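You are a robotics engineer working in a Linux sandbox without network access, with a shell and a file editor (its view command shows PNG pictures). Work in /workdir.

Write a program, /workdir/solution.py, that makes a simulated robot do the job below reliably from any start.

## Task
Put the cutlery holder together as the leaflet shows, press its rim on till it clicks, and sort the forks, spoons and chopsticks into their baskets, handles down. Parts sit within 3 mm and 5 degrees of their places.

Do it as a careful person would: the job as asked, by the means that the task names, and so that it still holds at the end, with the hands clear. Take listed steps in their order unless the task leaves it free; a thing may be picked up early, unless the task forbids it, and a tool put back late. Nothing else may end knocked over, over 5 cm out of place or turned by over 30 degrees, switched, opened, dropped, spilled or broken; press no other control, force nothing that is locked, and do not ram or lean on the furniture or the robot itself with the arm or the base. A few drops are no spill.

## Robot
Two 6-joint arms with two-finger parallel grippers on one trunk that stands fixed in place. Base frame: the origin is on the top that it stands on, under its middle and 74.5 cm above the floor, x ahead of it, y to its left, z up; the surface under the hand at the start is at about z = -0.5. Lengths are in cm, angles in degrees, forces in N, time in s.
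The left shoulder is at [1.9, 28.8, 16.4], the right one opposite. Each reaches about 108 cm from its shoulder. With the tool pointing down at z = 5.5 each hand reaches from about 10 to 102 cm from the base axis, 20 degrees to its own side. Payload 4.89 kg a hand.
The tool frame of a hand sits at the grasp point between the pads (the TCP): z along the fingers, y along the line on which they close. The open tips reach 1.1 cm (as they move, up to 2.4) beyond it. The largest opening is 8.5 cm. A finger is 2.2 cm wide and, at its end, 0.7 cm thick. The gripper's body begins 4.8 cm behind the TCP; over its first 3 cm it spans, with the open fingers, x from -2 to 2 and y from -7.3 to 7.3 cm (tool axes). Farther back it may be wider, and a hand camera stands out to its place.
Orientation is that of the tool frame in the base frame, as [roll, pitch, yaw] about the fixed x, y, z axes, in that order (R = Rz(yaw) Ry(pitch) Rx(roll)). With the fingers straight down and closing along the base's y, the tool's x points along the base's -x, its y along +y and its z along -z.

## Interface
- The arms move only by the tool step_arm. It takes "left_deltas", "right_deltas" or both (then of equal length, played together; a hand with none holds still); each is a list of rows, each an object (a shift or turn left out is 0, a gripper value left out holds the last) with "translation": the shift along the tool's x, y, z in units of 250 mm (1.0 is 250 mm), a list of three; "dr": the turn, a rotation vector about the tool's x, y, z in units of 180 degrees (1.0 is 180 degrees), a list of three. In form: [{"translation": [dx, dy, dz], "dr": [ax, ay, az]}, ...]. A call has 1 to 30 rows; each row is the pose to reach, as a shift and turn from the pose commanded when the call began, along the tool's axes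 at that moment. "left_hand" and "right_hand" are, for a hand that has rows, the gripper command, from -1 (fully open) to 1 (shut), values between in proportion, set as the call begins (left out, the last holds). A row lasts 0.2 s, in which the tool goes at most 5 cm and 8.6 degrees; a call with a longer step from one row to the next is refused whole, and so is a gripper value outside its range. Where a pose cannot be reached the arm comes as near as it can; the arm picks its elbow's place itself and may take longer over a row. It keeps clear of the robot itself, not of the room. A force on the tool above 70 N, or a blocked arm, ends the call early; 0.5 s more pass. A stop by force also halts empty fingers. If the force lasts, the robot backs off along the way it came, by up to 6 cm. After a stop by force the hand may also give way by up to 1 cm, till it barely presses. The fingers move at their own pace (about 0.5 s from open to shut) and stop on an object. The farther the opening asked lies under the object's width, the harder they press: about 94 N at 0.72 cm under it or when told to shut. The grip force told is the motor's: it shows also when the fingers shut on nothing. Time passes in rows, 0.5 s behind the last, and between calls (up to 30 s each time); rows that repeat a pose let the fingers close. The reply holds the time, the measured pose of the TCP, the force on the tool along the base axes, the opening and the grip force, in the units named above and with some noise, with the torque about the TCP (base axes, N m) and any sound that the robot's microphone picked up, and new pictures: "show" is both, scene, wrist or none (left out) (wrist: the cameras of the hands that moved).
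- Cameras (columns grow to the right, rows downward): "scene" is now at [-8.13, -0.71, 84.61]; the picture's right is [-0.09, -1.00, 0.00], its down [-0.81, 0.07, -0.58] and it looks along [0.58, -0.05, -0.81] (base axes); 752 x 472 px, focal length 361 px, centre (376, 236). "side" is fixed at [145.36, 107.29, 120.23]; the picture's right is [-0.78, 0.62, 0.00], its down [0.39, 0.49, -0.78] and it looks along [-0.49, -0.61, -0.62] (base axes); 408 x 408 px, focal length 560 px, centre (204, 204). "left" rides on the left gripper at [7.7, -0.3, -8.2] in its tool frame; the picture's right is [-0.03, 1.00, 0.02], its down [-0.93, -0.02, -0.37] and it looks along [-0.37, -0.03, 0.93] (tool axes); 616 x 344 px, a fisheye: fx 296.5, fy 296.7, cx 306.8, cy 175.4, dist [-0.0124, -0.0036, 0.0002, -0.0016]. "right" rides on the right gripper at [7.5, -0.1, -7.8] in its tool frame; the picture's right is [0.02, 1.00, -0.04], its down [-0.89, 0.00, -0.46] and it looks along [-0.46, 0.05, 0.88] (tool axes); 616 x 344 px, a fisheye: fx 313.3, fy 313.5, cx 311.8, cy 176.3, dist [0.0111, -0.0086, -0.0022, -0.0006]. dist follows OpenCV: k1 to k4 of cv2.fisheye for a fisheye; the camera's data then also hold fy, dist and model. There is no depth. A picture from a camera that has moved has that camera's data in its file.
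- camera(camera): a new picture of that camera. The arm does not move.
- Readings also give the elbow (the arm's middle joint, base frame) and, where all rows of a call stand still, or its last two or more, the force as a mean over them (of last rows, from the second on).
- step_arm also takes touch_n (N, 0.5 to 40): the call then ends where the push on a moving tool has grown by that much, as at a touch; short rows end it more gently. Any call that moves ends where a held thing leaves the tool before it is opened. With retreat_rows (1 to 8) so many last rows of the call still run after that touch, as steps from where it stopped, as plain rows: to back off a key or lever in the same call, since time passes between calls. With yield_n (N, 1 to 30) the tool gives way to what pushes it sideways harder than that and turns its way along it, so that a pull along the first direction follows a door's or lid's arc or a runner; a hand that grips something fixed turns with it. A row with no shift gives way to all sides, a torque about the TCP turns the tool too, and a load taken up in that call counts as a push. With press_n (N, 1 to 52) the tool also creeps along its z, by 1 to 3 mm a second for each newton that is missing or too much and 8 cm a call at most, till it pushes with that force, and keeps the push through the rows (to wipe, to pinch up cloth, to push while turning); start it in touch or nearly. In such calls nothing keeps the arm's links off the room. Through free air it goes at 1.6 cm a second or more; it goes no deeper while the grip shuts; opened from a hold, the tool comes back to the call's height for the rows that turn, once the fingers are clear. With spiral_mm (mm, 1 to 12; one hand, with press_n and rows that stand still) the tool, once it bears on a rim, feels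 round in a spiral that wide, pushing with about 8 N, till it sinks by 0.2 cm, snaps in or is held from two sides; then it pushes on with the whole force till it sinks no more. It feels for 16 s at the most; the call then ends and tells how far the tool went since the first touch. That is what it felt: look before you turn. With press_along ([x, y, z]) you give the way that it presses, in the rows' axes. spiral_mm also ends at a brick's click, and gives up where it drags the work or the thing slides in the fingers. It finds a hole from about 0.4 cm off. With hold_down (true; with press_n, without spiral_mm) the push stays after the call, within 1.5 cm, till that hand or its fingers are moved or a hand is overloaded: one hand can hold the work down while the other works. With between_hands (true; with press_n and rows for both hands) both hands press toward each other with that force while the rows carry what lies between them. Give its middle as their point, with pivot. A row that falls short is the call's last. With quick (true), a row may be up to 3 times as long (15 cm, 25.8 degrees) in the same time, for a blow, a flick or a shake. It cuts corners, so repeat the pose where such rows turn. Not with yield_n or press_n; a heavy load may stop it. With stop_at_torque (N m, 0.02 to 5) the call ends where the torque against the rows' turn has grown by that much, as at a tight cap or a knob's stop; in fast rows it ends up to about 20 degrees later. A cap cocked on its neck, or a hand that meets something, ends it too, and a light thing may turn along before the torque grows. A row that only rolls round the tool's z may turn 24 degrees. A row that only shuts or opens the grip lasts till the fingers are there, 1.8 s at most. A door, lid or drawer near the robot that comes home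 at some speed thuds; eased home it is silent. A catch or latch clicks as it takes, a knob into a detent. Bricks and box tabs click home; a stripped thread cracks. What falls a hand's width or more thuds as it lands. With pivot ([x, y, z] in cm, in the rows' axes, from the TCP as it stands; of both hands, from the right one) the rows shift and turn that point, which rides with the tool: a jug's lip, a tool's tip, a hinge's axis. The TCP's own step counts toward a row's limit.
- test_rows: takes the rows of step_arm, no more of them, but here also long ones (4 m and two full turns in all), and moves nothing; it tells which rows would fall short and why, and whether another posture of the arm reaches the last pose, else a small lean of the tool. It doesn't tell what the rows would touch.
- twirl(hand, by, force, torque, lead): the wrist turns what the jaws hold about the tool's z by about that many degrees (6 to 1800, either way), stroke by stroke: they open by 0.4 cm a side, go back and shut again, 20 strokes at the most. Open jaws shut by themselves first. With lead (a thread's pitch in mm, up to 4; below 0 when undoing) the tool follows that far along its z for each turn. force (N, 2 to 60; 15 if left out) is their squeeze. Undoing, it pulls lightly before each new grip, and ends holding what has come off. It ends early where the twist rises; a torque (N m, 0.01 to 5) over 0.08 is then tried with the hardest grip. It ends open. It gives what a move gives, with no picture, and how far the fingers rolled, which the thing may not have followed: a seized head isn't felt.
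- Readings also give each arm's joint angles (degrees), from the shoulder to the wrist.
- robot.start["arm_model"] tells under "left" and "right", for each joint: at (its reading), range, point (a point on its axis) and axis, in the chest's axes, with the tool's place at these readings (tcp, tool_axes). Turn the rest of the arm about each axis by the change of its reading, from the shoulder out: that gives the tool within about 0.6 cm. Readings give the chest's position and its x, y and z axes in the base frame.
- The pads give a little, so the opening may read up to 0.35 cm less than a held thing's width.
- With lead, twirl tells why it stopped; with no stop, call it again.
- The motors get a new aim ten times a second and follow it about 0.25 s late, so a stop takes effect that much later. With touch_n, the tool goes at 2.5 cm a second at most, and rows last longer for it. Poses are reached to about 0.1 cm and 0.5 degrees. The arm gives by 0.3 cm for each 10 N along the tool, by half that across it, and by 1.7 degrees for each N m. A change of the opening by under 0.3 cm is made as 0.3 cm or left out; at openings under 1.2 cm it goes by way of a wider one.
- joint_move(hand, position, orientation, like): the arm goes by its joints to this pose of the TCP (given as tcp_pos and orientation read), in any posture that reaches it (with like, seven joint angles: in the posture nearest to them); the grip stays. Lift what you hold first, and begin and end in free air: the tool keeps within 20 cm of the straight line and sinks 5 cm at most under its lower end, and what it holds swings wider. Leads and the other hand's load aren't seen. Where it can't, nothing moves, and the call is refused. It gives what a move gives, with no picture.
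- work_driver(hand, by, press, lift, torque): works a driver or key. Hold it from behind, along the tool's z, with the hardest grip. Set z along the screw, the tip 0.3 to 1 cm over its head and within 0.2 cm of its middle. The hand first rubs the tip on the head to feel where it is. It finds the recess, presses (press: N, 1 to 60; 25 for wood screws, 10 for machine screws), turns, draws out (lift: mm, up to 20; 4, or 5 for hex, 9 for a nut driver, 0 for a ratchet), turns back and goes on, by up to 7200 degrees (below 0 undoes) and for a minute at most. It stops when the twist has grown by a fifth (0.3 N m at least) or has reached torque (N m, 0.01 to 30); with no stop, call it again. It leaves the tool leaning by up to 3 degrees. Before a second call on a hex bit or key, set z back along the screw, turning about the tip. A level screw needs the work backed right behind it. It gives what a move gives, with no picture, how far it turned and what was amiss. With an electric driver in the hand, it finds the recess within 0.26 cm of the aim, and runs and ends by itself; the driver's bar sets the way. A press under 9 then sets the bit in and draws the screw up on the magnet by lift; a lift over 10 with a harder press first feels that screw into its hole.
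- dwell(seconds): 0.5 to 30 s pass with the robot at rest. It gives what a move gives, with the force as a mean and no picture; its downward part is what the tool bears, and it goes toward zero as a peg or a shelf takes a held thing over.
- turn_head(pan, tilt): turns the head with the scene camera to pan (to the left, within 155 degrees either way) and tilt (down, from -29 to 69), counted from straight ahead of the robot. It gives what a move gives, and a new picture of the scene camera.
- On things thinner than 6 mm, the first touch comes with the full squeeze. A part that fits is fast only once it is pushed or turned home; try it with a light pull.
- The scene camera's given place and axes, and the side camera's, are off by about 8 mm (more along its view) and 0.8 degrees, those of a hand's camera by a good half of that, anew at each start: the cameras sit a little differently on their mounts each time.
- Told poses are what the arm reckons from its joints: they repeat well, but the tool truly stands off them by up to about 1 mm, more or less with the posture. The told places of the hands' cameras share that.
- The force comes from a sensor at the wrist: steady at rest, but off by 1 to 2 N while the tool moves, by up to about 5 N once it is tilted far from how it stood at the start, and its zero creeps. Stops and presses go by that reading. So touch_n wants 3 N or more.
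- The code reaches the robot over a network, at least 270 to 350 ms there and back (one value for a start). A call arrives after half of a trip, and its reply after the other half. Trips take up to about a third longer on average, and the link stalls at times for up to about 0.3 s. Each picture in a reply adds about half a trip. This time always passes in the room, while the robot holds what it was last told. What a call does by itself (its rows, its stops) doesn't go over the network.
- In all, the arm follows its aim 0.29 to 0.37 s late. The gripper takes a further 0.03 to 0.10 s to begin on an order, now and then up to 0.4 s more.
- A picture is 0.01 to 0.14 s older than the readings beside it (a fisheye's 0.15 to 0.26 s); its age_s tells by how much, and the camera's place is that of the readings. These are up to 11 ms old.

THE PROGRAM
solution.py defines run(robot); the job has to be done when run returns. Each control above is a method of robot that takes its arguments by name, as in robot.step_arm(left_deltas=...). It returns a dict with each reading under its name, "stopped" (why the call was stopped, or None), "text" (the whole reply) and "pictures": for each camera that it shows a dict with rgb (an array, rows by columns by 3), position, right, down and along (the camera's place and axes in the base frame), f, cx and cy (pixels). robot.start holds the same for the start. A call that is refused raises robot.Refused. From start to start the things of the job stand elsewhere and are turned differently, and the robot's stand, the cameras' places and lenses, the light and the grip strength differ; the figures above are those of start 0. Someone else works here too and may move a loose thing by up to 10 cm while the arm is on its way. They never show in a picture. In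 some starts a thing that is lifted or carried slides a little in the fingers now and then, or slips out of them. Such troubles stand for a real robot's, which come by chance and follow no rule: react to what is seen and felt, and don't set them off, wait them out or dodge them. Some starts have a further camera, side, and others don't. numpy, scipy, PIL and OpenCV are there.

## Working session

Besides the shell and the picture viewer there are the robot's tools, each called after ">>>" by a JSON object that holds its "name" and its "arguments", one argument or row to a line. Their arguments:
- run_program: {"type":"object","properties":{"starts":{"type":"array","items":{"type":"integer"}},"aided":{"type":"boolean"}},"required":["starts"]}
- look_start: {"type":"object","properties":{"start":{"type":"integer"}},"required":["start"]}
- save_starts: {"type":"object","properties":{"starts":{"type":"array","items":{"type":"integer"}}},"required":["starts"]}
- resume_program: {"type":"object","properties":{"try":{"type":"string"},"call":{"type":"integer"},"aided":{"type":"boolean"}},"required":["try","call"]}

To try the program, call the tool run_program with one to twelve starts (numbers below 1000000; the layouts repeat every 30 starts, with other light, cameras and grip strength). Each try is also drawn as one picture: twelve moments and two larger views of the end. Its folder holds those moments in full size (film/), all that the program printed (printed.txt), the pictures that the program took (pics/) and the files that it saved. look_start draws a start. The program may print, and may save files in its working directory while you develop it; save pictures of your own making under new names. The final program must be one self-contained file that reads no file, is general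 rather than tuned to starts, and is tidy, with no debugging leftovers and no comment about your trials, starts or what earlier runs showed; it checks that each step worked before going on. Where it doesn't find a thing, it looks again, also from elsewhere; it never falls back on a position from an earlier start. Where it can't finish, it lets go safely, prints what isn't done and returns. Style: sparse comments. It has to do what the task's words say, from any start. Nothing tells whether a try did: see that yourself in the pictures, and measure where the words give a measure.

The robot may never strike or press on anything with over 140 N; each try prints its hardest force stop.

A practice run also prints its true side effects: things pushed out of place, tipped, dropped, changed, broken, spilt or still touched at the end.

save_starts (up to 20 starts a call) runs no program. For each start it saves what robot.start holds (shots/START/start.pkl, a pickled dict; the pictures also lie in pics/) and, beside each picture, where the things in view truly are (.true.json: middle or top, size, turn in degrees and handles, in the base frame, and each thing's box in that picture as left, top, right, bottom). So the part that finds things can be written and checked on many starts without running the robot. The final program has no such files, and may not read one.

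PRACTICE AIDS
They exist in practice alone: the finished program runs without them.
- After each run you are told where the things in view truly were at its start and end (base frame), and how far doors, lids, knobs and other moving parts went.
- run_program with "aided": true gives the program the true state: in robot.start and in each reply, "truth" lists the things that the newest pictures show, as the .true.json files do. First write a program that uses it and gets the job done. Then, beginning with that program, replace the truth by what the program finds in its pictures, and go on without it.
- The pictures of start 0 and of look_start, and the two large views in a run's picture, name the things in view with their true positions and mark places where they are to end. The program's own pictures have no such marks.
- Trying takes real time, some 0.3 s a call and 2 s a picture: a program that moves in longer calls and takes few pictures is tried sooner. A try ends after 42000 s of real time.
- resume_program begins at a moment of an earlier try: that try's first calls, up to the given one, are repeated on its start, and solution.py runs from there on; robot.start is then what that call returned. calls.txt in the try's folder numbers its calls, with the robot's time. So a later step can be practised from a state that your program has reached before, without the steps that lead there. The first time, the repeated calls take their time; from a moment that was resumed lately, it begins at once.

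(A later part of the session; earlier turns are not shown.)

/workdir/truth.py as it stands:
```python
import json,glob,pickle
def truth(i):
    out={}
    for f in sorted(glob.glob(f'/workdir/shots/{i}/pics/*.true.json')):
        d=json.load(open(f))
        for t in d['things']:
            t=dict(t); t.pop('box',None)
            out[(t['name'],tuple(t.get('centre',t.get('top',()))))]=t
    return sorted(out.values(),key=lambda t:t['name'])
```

```bash
cd /workdir && cat src/50_cell.py src/55_grasps.py src/30_things.py
```

```text
# ---------------------------------------------------------------- the work place

def cone(distance, slant, bearings):
    return [turn(z=bearing)[:3, :3] @ turn(y=slant)[:3, 2] * distance for bearing in bearings]


class Cell:
    """The robot, and what it knows about the things round it."""

    def __init__(self, robot):
        self.robot, self.readings = robot, dict(robot.start)
        self.random = np.random.default_rng(0)
        self.arms = [Arm(self, "left"), Arm(self, "right")]
        self.things, self.unknown, self.screens = [], [], []
        self.tray = self.leaflet = None

    def call(self, control, **arguments):
        try:
            reply = getattr(self.robot, control)(**arguments)
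        except self.robot.Refused as refusal:
            raise Trouble(f"{control} was refused: {refusal}")
        self.readings.update(reply)
        return reply

    @property
    def level(self):
        return self.tray.pose[2, 3]

    def obstacles(self, ignore=()):
        post, behind = Box((-12, -3.5, 0), (-4, 3.5, 95)), Box((-150, -150, -50), (-32, 150, 150))
        wall = Box((-150, -150, -50), (150, -82, 150), self.tray.pose)
        top = Box((-150, -150, -50), (150, 150, -MAT if "mat" in ignore else 0), self.tray.pose)
        away = [*ignore, *(arm.load for arm in self.arms)]
        boxes = [box.at(thing.pose) for thing in self.things if thing not in away for box in thing.shape.boxes]
        return [post, behind, wall, top, *self.unknown, *boxes]

    def set_leaflet(self, pose):
        self.leaflet.pose = pose
        for arm in self.arms:
            arm.size_up()

    def get_bearings(self):
        """Finds the tray and the leaflet, and sets the hand cameras right."""
        self.overview()
        self.unknown = [Box((-16, -65, 0), (30, 65, 11.5), self.tray.pose),
                        Box((-2, -SHEET_HALF - 3, 0), (2, SHEET_HALF + 3, SHEET_HEIGHT), self.leaflet.pose @ SHEET)]
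        first = max(self.arms, key=lambda arm: arm.linkage.inward * self.leaflet.pose[1, 3])
        self.set_leaflet(self.leaflet.pose)
        self.calibrate(first, touch=True)
        pose = self.measure_leaflet(first)
        self.unknown.pop()
        self.set_leaflet(pose)
        views = self.survey(first)
        self.calibrate(first.other, touch=False)
        self.take_stock(views + self.survey(first.other), KINDS)
        self.unknown.pop()

    def survey(self, arm, turn_by=0):
        side, views = -arm.linkage.inward, []
        arm.grip(WIDEST)
        for x, y, height in ((4, 6, 42), (9, 31, 34), (-7, 36, 40)):
            offsets = cone(height, 20, [turn_by * side]) if turn_by else []
            offsets += cone(height, 10, [180]) + cone(height, 25, [-90 * side, 180]) + cone(height + 5, 40, [-90 * side, -135 * side])
            views.append(arm.look(apply(self.tray.pose, (x, side * y, 0)), offsets))
        return [view for view in views if view]

    def look_again(self, turn_by):
        self.unknown.append(Box((-16, -65, 0), (30, 65, 11.5), self.tray.pose))
        try:
            views = [view for arm in self.arms for view in self.survey(arm, turn_by)]
        finally:
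            self.unknown.pop()
        self.take_stock(views, [kind for kind in KINDS if self.wanted(kind)])

    def wanted(self, kind):
        return kind.count - sum(thing.kind is kind and thing.placed for thing in self.things)

    def loose(self, *kinds):
        return [thing for thing in self.things if thing.kind in kinds and not thing.placed]

    def take_stock(self, views, kinds, centre=None, half=(32, 62)):
        """Replaces what is known of these kinds of things, within an area, by what the views show."""
        centre = np.r_[self.tray.place[:2] if centre is None else centre[:2], self.level]
        gone = [thing for thing in self.loose(*kinds) if (abs(thing.place - centre)[:2] < half).all()]
        self.things = [thing for thing in self.things if thing not in gone]
        found = [(score, Thing(kind.name, kind.shape, pose, kind)) for kind in kinds for pose, score in kind.find(views, centre, half)]
        for score, thing in sorted(found, key=lambda fit: -fit[0]):
            rivals = self.loose(SPOON, FORK) if thing.kind in (SPOON, FORK) else self.loose(thing.kind)
            taken = any((abs(apply(inv(rival.pose), thing.place)[:2]) < (12, 0.6)).all() for rival in rivals)
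            if score > 0.56 and not taken and len(self.loose(thing.kind)) < self.wanted(thing.kind):
                self.things.append(thing)

    def overview(self):
        view = View(self.robot.start["pictures"]["scene"])
        for pan in (0, 15, -15, None):
            guess, score = best_fit(TRAY_STENCIL.guesses([view], np.array([50, 0, 0.3]), (22, 32), 1))
            if score > 0.25:
                tray = refine(TRAY, [view], guess, reaches=(4, 3, 2))[0]
                leaflet, score = best_fit(refine(LEAFLET_FROM_ABOVE, [view], tray @ shift(-16.5, y, -MAT), (5, 5, 1, 0, 0, 10), (10, 6, 4, 3))
                                          for y in range(-15, 16, 3))
                if score > 0.2:
                    leaflet[2, 3] = tray[2, 3] - MAT
                    self.tray, self.leaflet = Thing("tray", TRAY, tray), Thing("leaflet", LEAFLET, leaflet)
                    self.things = [self.tray, self.leaflet]
                    return
            if pan is not None:
                view = View(self.call("turn_head", pan=pan, tilt=58)["pictures"]["scene"])
        raise Trouble("the tray and the leaflet were not found")

    def calibrate(self, arm, touch):
        """Finds how the camera sits on the hand, from pictures of the tray taken all round."""
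        side, yaw = -arm.linkage.inward, yaw_of(self.tray.pose)
        views = []
        for x, y, z, swing, tilt in ((-4, 0, 25, 0, 0), (-2, 5, 22, 70, 0), (-1, -3, 16, 110, -20), (-3, 0, 16, 155, 0),
                                     (2, 3, 17, 150, 30), (0, 6, 16, 90, 30), (-1, 0, 15, 20, 25), (-2, 0, 15, 0, 0)):
            pose = pointing(apply(self.tray.pose, (x, side * y, z)), yaw - side * swing, tilt)
            if arm.reach(pose):
                views.append(arm.picture())
        if len(views) < 4:
            raise Trouble(f"the {arm.name} camera cannot get round the tray")
        if touch:
            self.tray.pose = best_fit(TRAY_STENCIL.guesses(views[:1], self.tray.pose[:3, 3], (6, 6), 1) + [(self.tray.pose, 0.1)])[0]
            self.fit_mount(arm, views, 0.5)
            self.tray.pose[2, 3] = self.touch_tray(arm) - TRAY_FLOOR
        if self.fit_mount(arm, views, 0.0) < 0.5:
            raise Trouble(f"the {arm.name} camera's pictures of the tray do not agree")

    def fit_mount(self, arm, views, height_slack):
        start, x = self.tray.pose, np.zeros(10)
        slack = np.array([0.5, 0.5, 1.0, 0.6, 0.6, 0.6, 2, 2, height_slack, 5])

        def arrange(x):
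            arm.mount, self.tray.pose = twist((x * slack)[:6]), start @ flat(*(x * slack)[6:])
            for view in views:
                view.pose = view.told @ arm.mount

        def residuals(x):
            arrange(x)
            return np.concatenate([misses(view, self.tray.pose, f) * weights(f) for view, f in zip(views, found)] + [0.3 * x])

        for reach in (16, 12, 8, 4, 3, 2):
            arrange(x)
            found = [TRAY.match(view, self.tray.pose, reach) for view in views]
            x = least_squares(residuals, x, loss="cauchy", f_scale=0.3 * reach).x
        arrange(x)
        return agreement(TRAY, views, self.tray.pose)

    def touch_tray(self, arm):
        """The height of the tray's floor, by touch."""
        floor = pointing(apply(self.tray.pose, (0, 0, TRAY_FLOOR + tip_reach(0))), yaw_of(self.tray.pose))
        arm.travel(shift(z=13) @ floor)
        arm.grip(0)
        height = None
        if not arm.feel(shift(z=1.2) @ floor, 6) and arm.feel(shift(z=-1.2) @ floor, 4, 0.15):
            height = arm.pose[2, 3] - tip_reach(0)
        arm.glide(shift(z=13) @ floor, 3)
        arm.grip(WIDEST)
        if height is None:
            raise Trouble("the tray's floor is not where it was seen")
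        return height

    def measure_leaflet(self, arm):
        views, side = [], -arm.linkage.inward
        for bearings in ((0, 15, 30), (40, 25, -20), (-15, 55)):
            middle = apply(self.leaflet.pose @ SHEET, (0, 0, 14))
            view = arm.look(middle, cone(42, 42, side * np.array(bearings)), (-120, -90, -60, 60, 90, 120, 150, -150))
            views += [view] if view else []
            if len(views) > 1:
                start = flat(*self.leaflet.pose[:2, 3], self.level - MAT, yaw_of(self.leaflet.pose))
                pose, score = best_fit(refine(LEAFLET, views, start @ shift(x, y), reaches=(16, 10, 5, 3))
                                       for x in (-2, 0, 2) for y in (-6, -3, 0, 3, 6))
                if score > 0.3:
                    return pose
        raise Trouble("the leaflet's place is not clear")


# ---------------------------------------------------------------- grasps

class Grasp:
    """The tool's pose on a thing. One that is not `final` serves only to set the thing down elsewhere."""

    def __init__(self, point, yaw, tilt, width, opening, cost=0.0, final=True):
        corner = np.copysign(1.1, tilt)
        self.pose = (flat(*point, yaw) @ shift(corner * (abs(tilt) / 45 - 1)) @ pointing((0, 0, 0), 0, tilt)
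                     @ shift(-corner, 0, -tip_reach(width)))
        self.width, self.opening, self.cost, self.final = width, opening, cost, final

    def slim(self):
        """The same, opened just enough to let go."""
        grasp = copy.copy(self)
        grasp.opening, grasp.cost = min(self.width + 0.8, WIDEST), 0.0
        return grasp


def sleeve_grasps():
    return [Grasp((0, 0, SLEEVE_HEIGHT - 2.5), yaw, tilt, 6.8, WIDEST, abs(tilt) / 20)
            for yaw in (90, -90) for tilt in (0, 20, -20, 40, -40)]


def basket_grasps():
    tilts = (0, 20, -20, 35, -35, 50, -50, 62, -62)
    return ([Grasp((0, 0, BASKET_HEIGHT + 0.3), yaw, tilt, 0.4, 3.0, abs(tilt) / 20) for yaw in (90, -90) for tilt in tilts]
            + [Grasp((0, 0, BASKET_HEIGHT - 2.8), yaw, tilt, 7.2, WIDEST, 2 + abs(tilt) / 20, False) for yaw in (0, 180) for tilt in tilts])


def rim_grasps():
    return [Grasp((x, y, 0.72), yaw, 0, 0.8, 3.0) for x in (-1.5, 1.5) for y in (-PITCH / 2, PITCH / 2) for yaw in (0, 180)]


def piece_grasps(rod, places):
    """The final ones point toward the handle's end, so that the hand leans down when the piece is upright."""
    grasps = []
    for cost, x in enumerate(places):
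        for opening, extra in ((2.6, cost), (1.7, cost + 1.5)):
            for yaw, ahead in ((180, 1), (0, -1)):
                for tilt in (-55, -45, -35, -25, -12, 0, 12, 25, 35, 45):
                    final = tilt * ahead >= 25 and x - rod.spine[0, 0] > 8.5
                    grasps.append(Grasp((x, 0, 0.15), yaw, tilt, rod.width(x), opening, extra + abs(tilt) / 40, final))
    return grasps


GRASPS = {SLEEVE: sleeve_grasps(), GREEN_BASKET: basket_grasps(), BLUE_BASKET: basket_grasps(), RED_BASKET: basket_grasps(),
          RIM: rim_grasps(), CHOPSTICK: piece_grasps(CHOPSTICK.shape, (0.9, -1.8, 3.5)),
          SPOON: piece_grasps(SPOON.shape, (0.9, -3.5)), FORK: piece_grasps(FORK.shape, (0.6, -3.5))}
LEAFLET_GRASPS = [Grasp((-0.1, y, SHEET_HEIGHT - 3), yaw, tilt, 0.2, 5.0, abs(y) / 4 + abs(tilt) / 30)
                  for y in (0, 3, -3) for yaw in (90, -90) for tilt in (0, 20, -20, 35, -35, 50, -50)]


# ---------------------------------------------------------------- things

MAT = 0.8
TRAY_FLOOR, TRAY_WALL = 0.6, 1.5
SLEEVE_HEIGHT, BASKET_HEIGHT, TAB_HEIGHT, RIM_HEIGHT = 8.4, 8.3, 10.4, 1.3
RIM_SEAT, SLOT_FLOOR = 7.8, 0.4
PITCH = 7.72
SLOT_X, SLOT_Y = 1.45, 1.8
SLOTS = [(x, y) for x in (-SLOT_X, SLOT_X) for y in (-SLOT_Y, SLOT_Y)]


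def not_wood(rgb):
    return -((rgb[..., 0] - rgb[..., 2]) / rgb.sum(-1)).clip(-0.08, 0.3) * 4


TRAY = Shape(frame_edges(4.1, 12.4, TRAY_WALL, trim=1) + frame_edges(4.06, 12.4, 0, -1, trim=1), black_on_wood,
             [Box((-4.1, -12.4, 0), (4.1, 12.4, TRAY_WALL))], outline=True)
TRAY_STENCIL = Stencil(lambda x, y: (abs(x) < 4.2) & (abs(y) < 12.4), 1.2, not_wood, range(-24, 25, 2), 1.1, 0.4)

SHEET = shift(z=0.3) @ turn(y=-30)
SHEET_HALF, SHEET_HEIGHT = 21.0, 29.7


def sheet_edges(step):
    up, slant = (0, 0, 1), SHEET[:3, 2]
    low, high = (apply(SHEET, [[0, -SHEET_HALF, h], [0, SHEET_HALF, h]]) for h in (0, SHEET_HEIGHT))
    return (edge(*low, up, -slant, 3) + edge(*high, up, slant, 3)
            + edge(low[0], high[0], up, (0, -1, 0), step) + edge(low[1], high[1], up, (0, 1, 0), step))


LEAFLET = Shape(sheet_edges(2), pale_on_dark,
                [Box((-0.4, -SHEET_HALF, 0), (0, SHEET_HALF, SHEET_HEIGHT), SHEET), 
                 Box((0, -14, 0), (2, 14, 22), shift(-18.5) @ turn(y=9))])
LEAFLET_FOOT = Box((-19.5, -SHEET_HALF, 0), (0, SHEET_HALF, 3))
LEAFLET_FROM_ABOVE = Shape(sheet_edges(6) + frame_edges(9.75, SHEET_HALF, 0.3, at=(-9.75, 0)), any_step, [],
                           hiding=[Box((-0.4, 0.5 - SHEET_HALF, 0.5), (-0.2, SHEET_HALF - 0.5, SHEET_HEIGHT - 0.5), SHEET)])


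def rim_edges():
    pieces = frame_edges(3.81, 12.1, RIM_HEIGHT, trim=1) + frame_edges(3.81, 12.1, 0, -1, trim=1)
    for y in (-PITCH, 0, PITCH):
        pieces += frame_edges(2.875, 3.45, RIM_HEIGHT, 1, -1, (0, y), 0.5) + frame_edges(2.875, 3.45, 0.8, -1, -1, (0, y), 0.5)
    return pieces


def sleeve_edges():
    pieces = frame_edges(3.27, 11.63, SLEEVE_HEIGHT, trim=0.5)
    for y in (-PITCH / 2, PITCH / 2):
        pieces += edge((-2.8, y, SLEEVE_HEIGHT - 0.3), (2.8, y, SLEEVE_HEIGHT - 0.3), (0, 0, 1), (0, 1, 0))
    return pieces


def basket_shape(funnel):
    pieces = frame_edges(3, 3.6, BASKET_HEIGHT) + post_edges(3, 3.6, 0.5, BASKET_HEIGHT)
    pieces += frame_edges(0.2, 2.15, TAB_HEIGHT, trim=0.05) + post_edges(0.2, 2.15, BASKET_HEIGHT, TAB_HEIGHT)
    for slot in SLOTS:
        pieces += frame_edges(*funnel, BASKET_HEIGHT, 1, -1, slot)
    tab = Box((-0.2, -2.15, BASKET_HEIGHT), (0.2, 2.15, TAB_HEIGHT))
    return Shape(pieces, any_step, [Box((-3, -3.6, 0), (3, 3.6, BASKET_HEIGHT)), tab], hiding=[tab])


def ladder(outer, window):
    """The footprint of a frame with three windows."""
    return lambda x, y: (abs(x) < outer[0]) & (abs(y) < outer[1]) & (
        (abs(x) > window[0]) | (np.minimum(abs(y), abs(abs(y) - PITCH)) > window[1]))


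def standing_out(feature, size, most):
    """The feature as far as it stands out from its surroundings in thin strokes."""
    return lambda rgb: cv2.morphologyEx(feature(rgb), cv2.MORPH_TOPHAT, np.ones((size, size))).clip(0, most) / most


def colour_excess(rgb, channel):
    others = np.delete(rgb, channel, -1)
    return rgb[..., channel] - 0.7 * others.max(-1) - 0.45 * others.min(-1)


class Kind:
    """A sort of loose thing, and how to find it."""

    def __init__(self, name, shape, stencil, count=1):
        self.name, self.shape, self.stencil, self.count = name, shape, stencil, count

    def variants(self, guess):
        return [guess]

    def fit(self, views, pose, reaches=(8, 5, 3, 2)):
        return refine(self.shape, views, pose, LEVEL, reaches)

    def refit(self, views, pose):
        """The best fit near a pose that is about right."""
        fits = [self.fit(views, pose, reaches) for reaches in ((4, 3, 2), (8, 5, 3, 2), (14, 9, 5, 3, 2))]
        if best_fit(fits)[1] < 0.75:
            fits += [self.fit(views, pose @ shift(x, y), (6, 4, 3, 2)) for x in (-0.6, 0, 0.6) for y in (-0.6, 0, 0.6)]
        return best_fit(fits)

    def find(self, views, centre, half):
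        """Poses with their scores, best first."""
        found = []
        for guess, score in self.stencil.guesses(views, centre, half, 2 * self.count + 6):
            if score > 0.03:
                near = nearest_views(views, self.shape, guess)
                found.append(best_fit(self.fit(near, T) for T in self.variants(guess)))
        return sorted(found, key=lambda fit: -fit[1])


class Basket(Kind):
    def __init__(self, name, channel, funnel):
        def top(x, y):
            return (abs(x) < 3) & (abs(y) < 3.6) & ((abs(abs(x) - SLOT_X) > funnel[0]) | (abs(abs(y) - SLOT_Y) > funnel[1]))

        def tint(rgb):
            return (colour_excess(rgb, channel) / (cv2.dilate(rgb[..., channel], np.ones((9, 9))) + 10)).clip(0) * 3

        super().__init__(name, basket_shape(funnel), Stencil(top, BASKET_HEIGHT - 0.3, tint, range(-90, 90, 10)))
        self.channel = channel

    def variants(self, guess):
        leans = ((0, 0), (9, 0), (-9, 0), (0, 9), (0, -9))
        return [guess @ twist([0, 0, BASKET_HEIGHT, x, y, 0]) @ flat(0, 0, -BASKET_HEIGHT, yaw) for yaw in (0, 90) for x, y in leans]

    def fit(self, views, pose, reaches=(8, 5, 3, 2)):
        pose, score = refine(self.shape, views, pose, (3, 3, 0.7, 15, 15, 20), reaches)
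        spots = apply(pose, [(x, y, BASKET_HEIGHT) for x in (-2.7, -1.5, 1.5, 2.7) for y in (-3.3, 0, 3.3)])
        rgb = np.concatenate([view.sample(view.project(spots))[view.sees(spots)] for view in views])
        return pose, score * (len(rgb) > 0 and np.median(colour_excess(rgb, self.channel) / (rgb.max(-1) + 5)) > 0.12)


class Piece(Kind):
    def __init__(self, name, shape, feature, level, turn_range):
        def outline(x, y):
            return abs(y) < np.interp(x, shape.spine[:, 0], shape.half, 0, 0)

        super().__init__(name, shape, Stencil(outline, level, feature, turn_range, 0.7), 4)

    def variants(self, guess):
        return [guess @ flat(x, 0, 0, yaw) for x in (-2, -1, 0, 1, 2) for yaw in (0, 180)]

    def fit(self, views, pose, reaches=(8, 5, 3, 2)):
        return refine(self.shape, views, pose, (3, 3, 0.15, 0, 1.5, 15), reaches)


RIM = Kind("rim", Shape(rim_edges(), black_on_wood, [Box((-3.81, -12.1, 0), (3.81, 12.1, RIM_HEIGHT))], outline=True),
           Stencil(ladder((3.85, 12.15), (2.85, 3.4)), 1.0, not_wood, range(-90, 90, 3)))
SLEEVE = Kind("sleeve", Shape(sleeve_edges(), bright_line, [Box((-3.4, -11.7, 0), (3.4, 11.7, SLEEVE_HEIGHT))]),
              Stencil(ladder((3.55, 11.9), (3.0, 3.55)), SLEEVE_HEIGHT, standing_out(steeliness, 5, 0.4), range(-90, 90, 2)))
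GREEN_BASKET = Basket("green basket", 1, (0.88, 0.88))
BLUE_BASKET = Basket("blue basket", 2, (0.97, 1.24))
RED_BASKET = Basket("red basket", 0, (0.97, 1.24))
CHOPSTICK = Piece("chopstick", Rod([(-10.5, 0.33, 1.05, 0), (10.5, 0.17, 1.05, 0)], None, red_on_plain),
                  standing_out(redness, 7, 0.5), 1.05, range(-90, 90, 2))
SPOON = Piece("spoon", Rod([(-7.87, 0.4, 0.33, 0), (-7.4, 0.62, 0.3, 0), (-6.2, 0.67, 0.38, 0), (-3, 0.56, 0.73, 0),
                            (0, 0.4, 1.12, 0), (2.2, 0.43, 1.09, 0), (3, 1.05, 1.05, 0.4), (4, 1.55, 1.1, 0.85),
                            (5.1, 1.7, 1.12, 1), (6.2, 1.55, 1.17, 0.85), (7.2, 1.02, 1.2, 0.45), (7.83, 0.35, 1.2, 0)],
                           0.1, pale_on_dark), standing_out(paleness, 17, 0.7), 0.9, range(-180, 180, 4))
FORK = Piece("fork", Rod([(-8.25, 0.4, 0.33, 0), (-7.7, 0.64, 0.3, 0), (-6.5, 0.67, 0.37, 0), (-3, 0.56, 0.75, 0),
                          (0, 0.41, 1.11, 0), (1.8, 0.41, 0.91, 0), (3, 1.02, 0.52, 0), (4.2, 1.28, 0.33, 0),
                          (6, 1.2, 0.37, 0), (8.19, 1.02, 1.15, 0)],
                         0.1, pale_on_dark), standing_out(paleness, 17, 0.7), 0.6, range(-180, 180, 4))


KINDS = (SLEEVE, GREEN_BASKET, BLUE_BASKET, RED_BASKET, RIM, CHOPSTICK, SPOON, FORK)


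class Thing:
    def __init__(self, name, shape, pose, kind=None, placed=False):
        self.name, self.shape, self.pose, self.kind, self.placed = name, shape, pose, kind, placed

    @property
    def place(self):
        return self.pose[:3, 3]
```

```bash
cd /workdir && cat src/20_vision.py src/25_search.py dev/rec.py dev/trace.py dbg.py
```

```text
# ---------------------------------------------------------------- pictures

class View:
    """A picture with its camera; `mount` corrects the camera's told pose."""

    def __init__(self, picture, mount=np.eye(4), blinds=()):
        self.rgb = np.asarray(picture["rgb"], np.float32)
        axes = np.array([picture["right"], picture["down"], picture["along"]], float).T
        self.told = shift(*picture["position"])
        self.told[:3, :3] = Rotation.from_matrix(axes).as_matrix()
        self.pose = self.told @ mount
        self.focal = np.array([picture["f"], picture.get("fy", picture["f"])])
        self.centre = np.array([picture["cx"], picture["cy"]])
        self.dist = picture["dist"] if picture.get("model") == "fisheye" else None
        self.blinds = Boxes(blinds)

    @property
    def eye(self):
        return self.pose[:3, 3]

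    def project(self, P):
        q = (P - self.eye) @ self.pose[:3, :3]
        if self.dist is None:
            scale = 1 / np.maximum(q[..., 2], 1e-3)
        else:
            r = np.hypot(q[..., 0], q[..., 1]) + 1e-9
            t = np.minimum(np.arctan2(r, q[..., 2]), 1.4)
            scale = t * np.polyval([*self.dist[::-1], 1], t * t) / r
        return q[..., :2] * scale[..., None] * self.focal + self.centre

    def sees(self, P):
        uv = self.project(P)
        size = np.array(self.rgb.shape[1::-1])
        ok = ((uv > 3) & (uv < size - 4)).all(-1)
        if self.dist is not None:
            ok &= np.linalg.norm((uv - self.centre) / self.focal, axis=-1) < 0.98
        ok[ok] = ~self.blinds.hide(self.eye, P[ok])
        return ok

    def sample(self, uv, image=None):
        grid = uv.reshape(len(uv), -1, 2).astype(np.float32)
        image = self.rgb if image is None else image
        out = cv2.remap(image, grid, None, cv2.INTER_CUBIC, borderMode=cv2.BORDER_REPLICATE)
        return out.reshape(uv.shape[:-1] + image.shape[2:])


# An edge model is an array of short pieces: two ends, then the normals of the two faces that meet there.

def edge(a, b, n1, n2, step=1.2):
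    a, b = np.array(a, float), np.array(b, float)
    cuts = np.linspace(a, b, max(1, round(np.linalg.norm(b - a) / step)) + 1)
    return [[p, q, n1, n2] for p, q in zip(cuts, cuts[1:])]


def frame_edges(hx, hy, z, up=1, out=1, at=(0, 0), trim=0.15, step=1.2):
    """A level rectangle; out is -1 round a hole."""
    x, y = at
    pieces = []
    for s in (-1, 1):
        pieces += edge((x + s * hx, y - hy + trim, z), (x + s * hx, y + hy - trim, z), (0, 0, up), (s * out, 0, 0), step)
        pieces += edge((x - hx + trim, y + s * hy, z), (x + hx - trim, y + s * hy, z), (0, 0, up), (0, s * out, 0), step)
    return pieces


def post_edges(hx, hy, low, high, step=1.5):
    return [piece for sx in (-1, 1) for sy in (-1, 1)
            for piece in edge((sx * hx, sy * hy, low), (sx * hx, sy * hy, high), (sx, 0, 0), (0, sy, 0), step)]


# Each cue rates colour profiles (pieces, steps of half a pixel from inside to outside, rgb).

def slope(profiles):
    padded = np.pad(profiles, [(0, 0), (2, 2)] + [(0, 0)] * (profiles.ndim - 2), "edge")
    return padded[:, 4:] + padded[:, 3:-1] - padded[:, 1:-3] - padded[:, :-4]


def tone(rgb):
    return np.log(rgb.clip(0) + 12)


def redness(rgb):
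    return tone(rgb) @ [1.7, -1.7, 0.5]


def paleness(rgb):
    return tone(rgb) @ [0.3, 0.45, 0.25]


def steeliness(rgb):
    return tone(rgb) @ [-0.3, 0.5, 0.8]


def black_on_wood(profiles):
    return slope(profiles @ [1.0, 0.0, -0.85])


def any_step(profiles):
    return 35 * np.linalg.norm(slope(tone(profiles)), axis=-1)


def pale_on_dark(profiles):
    return -slope(profiles @ [0.3, 0.45, 0.25]) * 40 / (profiles.mean((1, 2)) + 10)[:, None]


def red_on_plain(profiles):
    return -30 * slope(redness(profiles))


def bright_line(profiles):
    f = np.pad(profiles @ [-0.3, 0.5, 0.8], [(0, 0), (7, 7)], "edge")
    middle = (f[:, 5:-9] + f[:, 7:-7] + f[:, 9:-5]) / 3
    return middle - 0.75 * np.maximum(f[:, :-14], f[:, 14:]) - 0.25 * np.minimum(f[:, :-14], f[:, 14:])


class Shape:
    """What a thing looks like (edges, cue) and the room it takes (boxes)."""

    def __init__(self, edges, cue, boxes, outline=False, hiding=()):
        self.edges, self.cue, self.boxes = np.array(edges, float), cue, boxes
        self.outline, self.hiding = outline, Boxes(hiding)

    def on_any_ground(self):
        shape = copy.copy(self)
        shape.cue = any_step
        return shape

    def points(self, spacing=4.5):
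        return np.vstack([box.grid(spacing) for box in self.boxes])

    def stretch(self, points):
        return np.digitize(points[:, 1] / abs(self.edges[:, :2, 1]).max(), [-0.4, 0.4])

    def visible(self, view, T):
        """Ends of the pieces in sight, and for each a direction away from the thing."""
        a, b, n1, n2 = self.edges.transpose(1, 0, 2)
        eye = apply(inv(T), view.eye)
        sight = unit(eye - (a + b) / 2)
        f1, f2 = (sight * n1).sum(-1), (sight * n2).sum(-1)
        ok = f1 * f2 < 0 if self.outline else np.maximum(f1, f2) > 0.12
        ok &= ~self.hiding.hide(eye, self.edges[:, :2]).any(1)
        return a[ok], b[ok], (n1 + n2)[ok]

    def match(self, view, T, reach):
        """Seeks each piece within `reach` pixels: model points, normals, pixels, strengths."""
        a, b, away = self.visible(view, T)
        ok = view.sees(apply(T, [a, b])).all(0)
        if not ok.any():
            return np.zeros((0, 3)), np.zeros((0, 2)), np.zeros((0, 2)), np.zeros(0)
        a, b, away = a[ok], b[ok], away[ok]
        points = a[:, None] + (b - a)[:, None] * np.linspace(0.07, 0.93, 7)[:, None]
        uv = view.project(apply(T, points))
        normal = unit((uv[:, -1] - uv[:, 0])[:, ::-1] * [1, -1])
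        outside = view.project(apply(T, points[:, 3] + 0.05 * away)) - uv[:, 3]
        normal *= np.where((normal * outside).sum(-1) < 0, -1, 1)[:, None]
        steps = np.arange(-reach - 4, reach + 4.1, 0.5)
        profiles = view.sample(uv[:, :, None] + normal[:, None, None] * steps[:, None]).mean(1)
        score = self.cue(profiles)
        peak = np.zeros(score.shape, bool)
        peak[:, 8:-8] = (score[:, 8:-8] >= score[:, 7:-9]) & (score[:, 8:-8] > score[:, 9:-7])
        best = (peak * score * np.exp(-(steps / reach) ** 2)).argmax(1).clip(1, len(steps) - 2)
        rows = np.arange(len(best))
        left, top, right = (score[rows, best + k] for k in (-1, 0, 1))
        offset = steps[best] + (0.25 * (left - right) / np.minimum(left - 2 * top + right, -1e-6)).clip(-0.3, 0.3)
        return points[:, 3], normal, uv[:, 3] + normal * offset[:, None], (top * peak[rows, best]).clip(0)


class Rod(Shape):
    """A slim thing along x. Each section is x, half width, height of the sides, depth of the keel."""

    def __init__(self, sections, thickness, cue, step=0.8):
        sections = np.array(sections, float)
        x = np.concatenate([np.linspace(p, q, max(1, round((q - p) / step)), endpoint=False)
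                            for p, q in zip(sections[:, 0], sections[1:, 0])] + [sections[-1:, 0]])
        w, z, keel = (np.interp(x, sections[:, 0], sections[:, k]) for k in (1, 2, 3))
        self.square = thickness is None
        h = w if self.square else thickness / 2
        self.spine, self.half = np.stack([x, 0 * x, z], -1), w
        self.rings = np.stack([np.stack([x, sy * w, z + sz * h], -1) for sy in (-1, 1) for sz in (-1, 1)]
                              + [np.stack([x, sy * 0.35 * w, z - keel], -1) for sy in (-1, 1)], 1)
        parts = [self.rings[max(i[0] - 1, 0):i[-1] + 1] for i in np.array_split(np.arange(len(x)), 3)]
        boxes = [Box(part.min((0, 1)), part.max((0, 1))) for part in parts]
        super().__init__([], cue, boxes)

    def stretch(self, points):
        return np.digitize(points[:, 0], np.linspace(self.spine[0, 0] + 0.1, self.spine[-1, 0] - 0.1, 5))

    def point(self, x):
        return np.array([x, 0.0, np.interp(x, self.spine[:, 0], self.spine[:, 2])])

    def upright(self):
        """Its pose when it stands on the handle's end, with its upper face toward +x."""
        end = self.spine[0]
        run, _, rise = self.point(0) - end
        return turn(z=180) @ turn(y=np.degrees(np.arctan2(rise, run)) - 90) @ shift(*-end)

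    def width(self, x):
        return 2 * np.interp(x, self.spine[:, 0], self.half)

    def visible(self, view, T):
        sight = apply(inv(T), view.eye) - self.spine[1:]
        across = unit(np.cross(np.diff(self.spine, axis=0), sight))
        extent = ((self.rings[1:] + self.rings[:-1]) * across[:, None]).sum(-1)
        i = np.arange(len(across))
        hi, lo = extent.argmax(1), extent.argmin(1)
        last = [0, 0, -1, -1]
        ends, half = self.spine[last], self.half[last, None]
        sides = across[last] * half * [[0.9], [-0.9], [0.9], [-0.9]]
        if self.square:
            ends[:, 1:] -= unit(sight[0, 1:]) * half * np.sign(sight[last, :1] * ends[:, :1])
        return (np.concatenate([self.rings[i, hi], self.rings[i, lo], ends]),
                np.concatenate([self.rings[i + 1, hi], self.rings[i + 1, lo], ends + sides]),
                np.concatenate([across, -across, np.outer([-1, -1, 1, 1], [1, 0, 0])]))


def misses(view, T, found):
    points, normal, uv, _ = found
    return ((view.project(apply(T, points)) - uv) * normal).sum(-1)


def weights(found):
    strength = found[3]
    return np.sqrt((strength / (np.median(strength) + 3)).clip(0, 1)) if len(strength) else strength


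def agreement(shape, views, T):
    """How well the pictures show the edges in sight just there, overall and in the shape's worst stretch."""
    hits, places = [np.zeros(0)], [np.zeros(0)]
    for view in views:
        found = shape.match(view, T, 4)
        leeway = (0.08 * view.focal[0] / np.linalg.norm(apply(T, found[0]) - view.eye, axis=1)).clip(1.3, 3)
        hits.append(np.exp(-(misses(view, T, found) / leeway) ** 2) * (found[3] / 12).clip(0, 1))
        places.append(shape.stretch(found[0]))
    hits, places = np.concatenate(hits), np.concatenate(places)
    if len(hits) < 8:
        return 0.0
    return 0.6 * hits.mean() + 0.4 * min(np.r_[hits[places == k], 0.5].mean() for k in np.unique(places))


LEVEL = (5, 5, 0, 0, 0, 20)
FREE = (5, 5, 5, 20, 20, 20)


def refine(shape, views, T, slack=LEVEL, reaches=(10, 6, 3, 2)):
    """Fits the pose to the edges; `slack` is how far each of its six freedoms may stray."""
    slack, x, start = np.array(slack, float), np.zeros(6), T
    for reach in reaches:
        rows = [np.zeros((0, 8))]
        for view in views:
            points, normal, uv, _ = found = shape.match(view, T, reach)
            miss = ((view.project(apply(T, points + 0.01 * np.eye(4)[:, None, :3])) - uv) * normal).sum(-1)
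            pull = (miss[:3] - miss[3]).T / 0.01
            rows.append(np.c_[pull, np.radians(np.cross(points, pull)), miss[3], weights(found) ** 2])
        rows = np.vstack(rows)
        J, miss, trust, step = rows[:, :6] * slack, rows[:, 6], rows[:, 7], np.zeros(6)
        for _ in range(8):
            w = trust / (1 + ((miss + J @ step) / (0.3 * reach)) ** 2)
            step = -np.linalg.solve(J.T @ (J * w[:, None]) + np.eye(6), J.T @ (w * miss) + x)
        x += step
        T = start @ twist(x * slack)
    return T, agreement(shape, views, T)


def nearest_views(views, shape, T, count=3):
    points = apply(T, shape.points())
    worth = np.array([view.sees(points).mean() / np.linalg.norm(view.eye - T[:3, 3]) for view in views])
    return [views[i] for i in np.argsort(-worth)[:count] if worth[i] >= 0.35 * worth.max()]


def best_fit(fits):
    return max(fits, key=lambda fit: fit[1], default=(None, 0.0))


def level_grid(half_x, half_y, cell):
    x, y = (np.arange(-round(half / cell), round(half / cell) + 1) * cell for half in (half_x, half_y))
    return np.stack(np.broadcast_arrays(x[:, None], y[None], 0.0), -1)


class Stencil:
    """Seeks a footprint in pictures as seen from straight above, at the footprint's level."""

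    def __init__(self, footprint, level, feature, yaws, halo=0.8, cell=0.25):
        self.level, self.feature, self.yaws, self.cell = level, feature, yaws, cell
        x, y, _ = level_grid(16, 16, 0.1).transpose(2, 0, 1)
        inside = footprint(x, y)
        around = (cv2.distanceTransform(np.uint8(~inside), cv2.DIST_L2, 5) < halo * 10) & ~inside
        self.radius = np.hypot(x, y)[around].max()
        sector = np.round(np.arctan2(y / y[around].max(), x / x[around].max()) * 2 / np.pi) % 4
        parts = [(inside, around)] + [(inside & (sector == k), around & (sector == k)) for k in range(4)]
        self.whole, *self.parts = [cv2.GaussianBlur(np.float32(a / a.sum() - b / b.sum()), (0, 0), 4 * cell) * (10 * cell) ** 2
                                   for a, b in parts]

    def guesses(self, views, centre, half, count):
        """The likeliest poses round a point of the surface, each with its score."""
        points = level_grid(half[0] + self.radius + 1, half[1] + self.radius + 1, self.cell) + centre + [0, 0, self.level]
        plan, cover = np.zeros((2, *points.shape[:2]), np.float32)
        for view in views:
            seen = cv2.resize(np.float32(view.sees(points[::3, ::3])), plan.shape[::-1]) > 0.9
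            weight = seen * (40 / np.linalg.norm(points - view.eye, axis=-1)) ** 6
            rgb = view.sample(view.project(points), cv2.GaussianBlur(view.rgb, (0, 0), 0.6)).clip(0) + 4
            plan += weight * self.feature(rgb)
            cover += weight
        plan /= cover + 1e-9
        grid = level_grid(self.radius, self.radius, self.cell)

        def turned(kernel, yaw):
            return cv2.remap(kernel, np.float32(apply(turn(z=-yaw), grid)[..., 1::-1] * 10 + 160), None, cv2.INTER_LINEAR)

        best, best_yaw = np.full(plan.shape, -9, np.float32), np.zeros(plan.shape)
        for yaw in self.yaws:
            score = cv2.filter2D(plan, -1, turned(self.whole, yaw))
            best_yaw[score > best] = yaw
            best = np.maximum(best, score)
        peaks = (best == cv2.dilate(best, np.ones((7, 7)))) & (abs(points - centre)[..., :2] <= half).all(-1)
        found, r = [], len(grid) // 2
        for i, j in np.argwhere(peaks)[np.argsort(-best[peaks])[:60]]:
            scores = [(plan[i - r:i + r + 1, j - r:j + r + 1] * turned(part, best_yaw[i, j])).sum() for part in self.parts]
            found.append((flat(*points[i, j, :2], centre[2], best_yaw[i, j]), (best[i, j] + min(scores)) / 2))
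        return sorted(found, key=lambda guess: -guess[1])[:count]


# ---- development only
import pickle as _pk, traceback as _tb, time as _tm
np.set_printoptions(suppress=True, precision=2, linewidth=170)
_LOG = []
def ps(T): return 'None' if T is None else '%s%s' % (T[:3, 3].round(2), rotvec(T).round(1))
_NOTES = []
def note(*a): _NOTES.append('#%d ' % len(_LOG) + ' '.join(map(str, a)))
class _Rec:
    def __init__(s, robot): s._r = robot; s.start = robot.start; s.Refused = robot.Refused
    def __getattr__(s, n):
        def f(**k):
            try: r = getattr(s._r, n)(**k)
            except s.Refused as e:
                _LOG.append((n, k, str(e))); note('REFUSED', e); raise
            c = dict(r); c['pictures'] = {a: {x: y for x, y in p.items() if x != 'rgb'} for a, p in (r.get('pictures') or {}).items()}
            _LOG.append((n, k, c))
            extra = [l for l in r['text'].split('\n') if l and not l.startswith(('left', 'right', 'clock', 'chest', 'head', 'taken', 'truth'))]
            if extra: note('TEXT', ' / '.join(extra).replace("the force on the tool changed by as much as was asked; the commanded pose now lies on the row's line, as far along as the tool got", 'touch')[:300])
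            return r
        return f
def _fmt(x):
    if isinstance(x, np.ndarray) and x.shape == (4, 4): return ps(x)
    if isinstance(x, (list, tuple)): return '(' + ','.join(map(_fmt, x[:6])) + ')'
    if isinstance(x, (float, np.floating)): return '%.2f' % x
    if hasattr(x, 'name'): return x.name + (ps(x.pose) if isinstance(x, Thing) else '')
    return str(x)[:80] if isinstance(x, (str, int, np.ndarray, np.bool_, type(None))) else type(x).__name__
def _trace(cls, names):
    for n in names.split():
        if not hasattr(cls, n): continue
        def mk(n, f):
            def g(s, *a, **k):
                try: r = f(s, *a, **k)
                except Trouble as e: note(n, _fmt(a), 'TROUBLE', e); raise
                note(getattr(s, 'name', ''), n, _fmt(a), '->', _fmt(r)); return r
            return g
        setattr(cls, n, mk(n, getattr(cls, n)))
TRACE
_run = run
def run(robot):
    t = _tm.time(); c = _tm.process_time()
    try: _run(_Rec(robot))
    except Exception: print(_tb.format_exc().splitlines()[-1]); note(_tb.format_exc())
    finally:
        _pk.dump((robot.start, _LOG), open('log.pkl', 'wb')); open('notes.txt', 'w').write('\n'.join(_NOTES) + '\n')
        print('real %.0f s, cpu %.0f s' % (_tm.time() - t, _tm.process_time() - c))
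_trace(Cell,'touch_tray')
_trace(Handling,'confirm set_down slide_leaflet')
_g = Arm.grip
def _grip(s, w):
    r = _g(s, w)
    if w == 0: note('shut', s.name, r)
    return r
Arm.grip = _grip
_fm = Cell.fit_mount
def _fit_mount(s, arm, *a):
    r = _fm(s, arm, *a); note('MOUNT', arm.name, np.r_[arm.mount[:3, 3], rotvec(arm.mount)].round(4).tolist(), '%.2f' % r, ps(s.tray.pose)); return r
Cell.fit_mount = _fit_mount
_tk = Handling.take
def _take(s, p):
    note('PLAN', p.thing.name, p.arm.name, 'tilt %.0f' % -np.degrees(np.arcsin(p.grasp.pose[2, 0])), 'open', p.grasp.opening, 'cost %.1f' % p.cost)
    _tk(s, p); note('take (%s,%s,Grasp) ->' % (p.arm.name, _fmt(p.thing)))
Handling.take = _take
_ts = Cell.take_stock
def _stock(s, *a, **k):
    _ts(s, *a, **k); note('STOCK', ' '.join('%s(%.0f,%.0f,%.1f)' % (t.name[:2], *t.place[:2], t.place[2] - s.level) for t in s.loose(*KINDS)))
Cell.take_stock = _stock
import glob,pickle,json,time,os,sys
for f in sorted(glob.glob('/workdir/src/*.py')): exec(compile(open(f).read(),f,'exec'))
np.set_printoptions(suppress=True,precision=2,linewidth=170)
def loadpic(f):
    d=json.load(open(f[:-4]+'.json')); d['rgb']=cv2.imread(f)[:,:,::-1].copy(); return d
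def draw(view,items,sc=2,reach=3,gamma=0.7,crop=None):
    im=cv2.resize((255*(view.rgb.clip(0,255)/255)**gamma).astype(np.uint8)[:,:,::-1],None,fx=sc,fy=sc,interpolation=cv2.INTER_CUBIC)
    P=lambda uv:tuple(np.round(((uv+.5)*sc-.5)*16).astype(int)); al=[]
    for shape,T in items:
        f=shape.match(view,T,reach)
        for p,uv,s in zip(view.project(apply(T,f[0])),f[2],f[3]):
            cv2.circle(im,P(p),20,(0,255,255),-1,cv2.LINE_AA,4); al.append(p)
            if s>0: cv2.line(im,P(p),P(uv),(255,0,255),1,cv2.LINE_AA,4)
    if crop:
        c=(np.min(al,0)+np.max(al,0))/2*sc if al else np.array(im.shape[1::-1])/2
        im=cv2.getRectSubPix(im,crop,tuple(map(float,np.round(c)-.5)))
    return im
def sheet(ims,cols,out='/workdir/v/a.png'):
    ims=list(ims)
    h=max(i.shape[0] for i in ims);w=max(i.shape[1] for i in ims)
    ims=[cv2.copyMakeBorder(np.ascontiguousarray(i),0,h-i.shape[0],0,w-i.shape[1],0) for i in ims]
    while len(ims)%cols: ims.append(np.zeros_like(ims[0]))
    cv2.imwrite(out,np.vstack([np.hstack(ims[i:i+cols]) for i in range(0,len(ims),cols)]))
def ps(T): return '%s %s'%(T[:3,3].round(2),rotvec(T).round(1))
def label(im,t): im=np.ascontiguousarray(im); cv2.putText(im,str(t),(3,13),0,0.45,(0,255,255),1); return im
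def loadsurvey(d):
    tray,leaf,out=pickle.load(open(d+'/survey.pkl','rb')); V=[]
    for o in out:
        v=View.__new__(View); v.__dict__=o; v.rgb=v.rgb.astype(np.float32); v.blinds=Boxes([Box(*b) for b in o['blinds']]+[b.at(leaf) for b in LEAFLET.boxes]); V.append(v)
    return tray,leaf,V
SURV=sorted(os.path.dirname(f) for f in glob.glob('/workdir/runs/*/survey.pkl'))
def startof(d): return int(d.rstrip('/').split('start')[-1])
from truth import truth
class Log:
    def __init__(s,d):
        s.d=d=glob.glob('/workdir/runs/'+d)[-1] if not os.path.isdir(d) else d; s.start,s.calls=pickle.load(open(d+'/log.pkl','rb'))
    def readings(s,n):
        r=dict(s.start)
        for c in s.calls[:n]:
            if isinstance(c[2],dict): r.update(c[2])
        return r
    def tool(s,n,h):
        r=s.readings(n); T=shift(*r[h+'_tcp_pos']); T[:3,:3]=Rotation.from_euler('xyz',r[h+'_orientation'],degrees=True).as_matrix(); return T
    def pic(s,n):
        h,p=next(iter(s.calls[n-1][2]['pictures'].items())); f=sorted(glob.glob('%s/pics/*_%s.png'%(s.d,h)),key=lambda f:int(os.path.basename(f).split('_')[0]))[sum(1 for c in s.calls[:n] if isinstance(c[2],dict) and h in c[2]['pictures'])]; return h,dict(p,rgb=cv2.imread(f)[:,:,::-1].copy())
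    def shots(s): return [(n+1,c[1]['camera']) for n,c in enumerate(s.calls) if c[0]=='camera']
    def view(s,n,mount=np.eye(4)):
        r=s.readings(n); return View(s.pic(n)[1],mount,[b.at(s.tool(n,h)) for h in ('left','right') for b in finger_boxes(r[h+'_width'])])
import re
def mounts(L):
    txt=open(L.d+'/notes.txt').read(); return {m[0]:twist(np.array(eval(m[1]))) for m in re.findall(r'MOUNT (\w+) (\[.*?\])',txt)}
def P(s):
    v=np.array(re.findall(r'-?\d+\.?\d*',s),float); return twist(v)
def lview(L,n): return L.view(n,mounts(L)[L.calls[n-1][1]['camera']])
def takes(L):
    txt=open(L.d+'/notes.txt').read(); out=[]
    for n,h,name,p in re.findall(r'#(\d+) +take \((\w+),([a-z ]+)(\[.*?\]\[.*?\]),Grasp\) ->',txt):
        n=int(n); k=max(j for j in range(n) if L.calls[j][1].get(h+'_hand')==1.0); out.append((n,h,name,P(p),inv(L.tool(k,h))@P(p)))
    return out
```

```bash
cd /workdir && for s in 31 63 66 79; do echo "== $s"; grep -E "home|RETRY|rim |TEXT|seat " runs/017_start$s/notes.txt | sed -e 's/  */ /g' -e 's/\[ /[/g' | grep -v "touch$" | cut -c1-190 | head -24; done
```

```text
== 31
#70 seat [0.03 -0.06 0.68][0.3 0.1 0.1] [-0.2 -0.7 -1.2]
#71 TEXT the right tool went since the first touch: [-0.2, -0.2, -0.53]
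#72 seat [-0.2 -0.45 0.01][-0.8 -0.3 0.6] [0.9 0.2 0.1]
#79 home sleeve [-0.23 -0.2 0. ] [-0.23 -0.18 0. ][0.1 -0. 0.5] 0.85
#95 seat [0. 0.07 -0.03][-0.1 0. -179.8] [-0.2 -0.5 0.6]
#102 home green basket [0.02 0.04 -0. ] [0. -0.01 -0. ][-0.4 0.1 0.4] 0.58
#117 seat [-0.06 -0.04 -0.03][-0.3 0.1 0.1] [0.2 -0.1 1.3]
#124 home blue basket [-0.02 0.05 -0.09] [-0.01 0.15 -0.09][0.7 -0. 0.3] 0.64
#151 seat [-0.09 0.02 -0.09][-0.2 -0.3 -179.8] [0.4 0.5 1.4]
#158 home red basket [-0.07 0.09 -0.1 ] [-0.06 0.13 -0.1 ][0.3 -0. 0.3] 0.58
#158 PLAN rim right tilt 0 open 3.0 cost 0.6
#171 load rim [0.06 0.07 -0.14][-0.4 0.2 -0.1] 0.65 48
#174 seat [0.04 0.04 0.02][0.1 -0.2 -0.4] [0.6 -0.6 1.7]
#181 home rim [-0.02 -0.09 -0. ] [-0.03 -0.09 -0. ][0.1 0.2 -0.3] 0.41
#181 RETRY it did not end in its place
#185 home rim [-0.01 -0.06 0.05] [-0.02 -0.06 0.05][0. 0.1 -0.3] 0.40
#199 RETRY no rim was found
#203 home rim [-0.01 -0.07 0.03] [-0.01 -0.07 0.03][0.1 0.1 -0.3] 0.41
#217 RETRY there is no room to work
#221 home rim [0. -0.07 0.02] [-0. -0.07 0.02][0.1 0.2 -0.3] 0.40
#235 RETRY no rim was found
#239 home rim [-0.02 -0.06 0.01] [-0.03 -0.06 0.01][0.1 0.2 -0.3] 0.40
#253 RETRY there is no room to work
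 self.attempt(lambda: self.place_part(kind, target, height), lambda: self.part_is_home(kind, target))
== 63
#69 seat [-0.06 -0.01 0.17][-0.1 -0.1 -0.1] [0.7 -0.7 -3.3]
#76 home sleeve [0. -0.02 0.08] [0.01 -0.08 0.08][-0.4 -0.1 -0. ] 0.87
#111 seat [0.02 0.02 -0.03][0.4 -0.1 -179.8] [0. -0.6 1. ]
#118 home green basket [0.03 0.08 0. ] [0.04 -0.16 0. ][-1.6 0. 0.2] 0.55
#132 seat [-0.06 -0.06 0.02][-0.1 -0.2 0. ] [0.3 -0.4 0.8]
#139 home blue basket [-0.03 0.04 0.02] [-0.02 -0.16 0.02][-1.4 -0. -0.1] 0.65
#155 seat [0.12 0.02 -0.1 ][-0. -0.1 180. ] [0.1 -0.1 0.2]
#162 home red basket [0.14 0.01 -0.08] [0.11 -0.04 -0.08][-0.2 0.2 0.1] 0.62
#162 PLAN rim left tilt 0 open 3.0 cost 0.4
#174 load rim [0.05 -0.02 -0.08][0.3 -0.2 0.2] 0.55 48
#177 seat [0. 0.07 0.08][-0.2 0.2 0.2] [0. -0.6 1. ]
#184 home rim [-0.03 0.09 0.01] [-0.02 0.1 0.01][0.1 0.1 0.3] 0.51
#187 rim [-0.01 0.02 -0.13][0.1 -0.1 0.1] [0.7 -1.2 1.9]
#189 TEXT heard: snap
#189 rim 30 [0.03 -0.08 0.01][-0. 0. 0.1] [-3.8 1.8 29.9]
#190 TEXT stopped in row 4 (left hand): the held thing left the tool; the commanded pose is now the measured one
== 66
#72 seat [-0.01 -0.07 0.57][0.1 0.1 -0.2] [0.2 -1.5 -1.6]
#73 TEXT the right tool went since the first touch: [-0.61, -0.63, -0.43]
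#74 seat [-0.47 -0.94 -0.01][-0.5 -0.3 0.9] [0.1 0.1 -1.6]
#81 home sleeve [-0.42 0.07 -0.33] [-0.4 -0.37 -0.32][-2.7 -0.2 -0.2] 0.27
#81 RETRY it did not end in its place
#86 home sleeve [-0.11 -0.06 -0.37] [-0.11 -0.37 -0.36][-2. 0. -2.2] 0.12
#101 RETRY no sleeve was found
#106 home sleeve [-0.61 -0.55 -0.05] [-0.54 -0.7 -0.05][-0.6 -0.1 0.8] 0.58
#121 RETRY no sleeve was found
#126 home sleeve [-0.15 0.11 -0.73] [-0.19 0.16 -0.73][0.4 0.2 0.5] 0.11
#141 RETRY no sleeve was found
#146 home sleeve [-0.47 -0.09 -0.28] [-0.42 -0.44 -0.28][-2.1 -0.2 0.1] 0.30
#161 RETRY no sleeve was found
 self.attempt(lambda: self.place_part(kind, target, height), lambda: self.part_is_home(kind, target))
 self.attempt(lambda: self.place_part(kind, target, height), lambda: self.part_is_home(kind, target))
== 79
#69 seat [0. 0. 0.8][-0.1 0.2 0.3] [-0.2 0.2 -0.8]
#70 TEXT the right tool went since the first touch: [0.04, -0.08, -0.03]
#71 seat [0.02 -0.01 0.07][0.7 -0. 1.8] [0.9 1.5 -0.4]
#77 home sleeve [-0.01 0.06 -0.04] [0. 0.07 -0.04][0.1 -0.1 1.8] 0.86
#91 seat [-0.04 0.09 -0.07][-0. 0. 0.] [0.4 -0.4 1.5]
#98 home green basket [-0.06 0.02 -0.08] [-0.04 0.02 -0.08][-0. -0.1 0. ] 0.53
#112 seat [0. -0. -0.09][-0.1 -0.2 0. ] [0.2 0. 1.6]
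#119 home blue basket [0.03 -0.08 -0.08] [0.04 0.02 -0.08][0.7 -0.1 0.1] 0.64
#134 seat [0.03 -0.02 -0.1 ][-0. 0.1 -0. ] [-1.5 0.3 0.4]
#141 home red basket [0.02 0. -0.04] [0.02 0.02 -0.04][0.1 0. 0.1] 0.62
#141 PLAN rim left tilt 0 open 3.0 cost 0.6
#152 load rim [0.03 -0.05 -0.1 ][0.2 0. 0.2] 0.53 48
#155 seat [0.07 0.02 0.03][0.1 0. 0.4] [-0.9 -0.4 2.2]
#162 home rim [0.06 0.07 -0.02] [0.06 0.07 -0.02][0. 0.1 0.4] 0.42
#162 RETRY it did not end in its place
#166 home rim [0.06 0.09 -0.01] [0.07 0.09 -0.01][0. 0.1 0.4] 0.41
#179 RETRY there is no room to work
#183 home rim [0.07 0.09 0.03] [0.08 0.09 0.03][0.1 0.1 0.4] 0.50
#186 rim [0.02 -0.02 -0.12][0. 0. 0.2] [0.8 0. 2. ]
#190 TEXT heard: snap
#190 rim 50 [-0.07 -0.16 0.04][-0.3 -0.1 0.1] [-4.5 -6.6 50.6]
#191 TEXT stopped in row 4 (right hand): the held thing left the tool; the commanded pose is now the measured one
```

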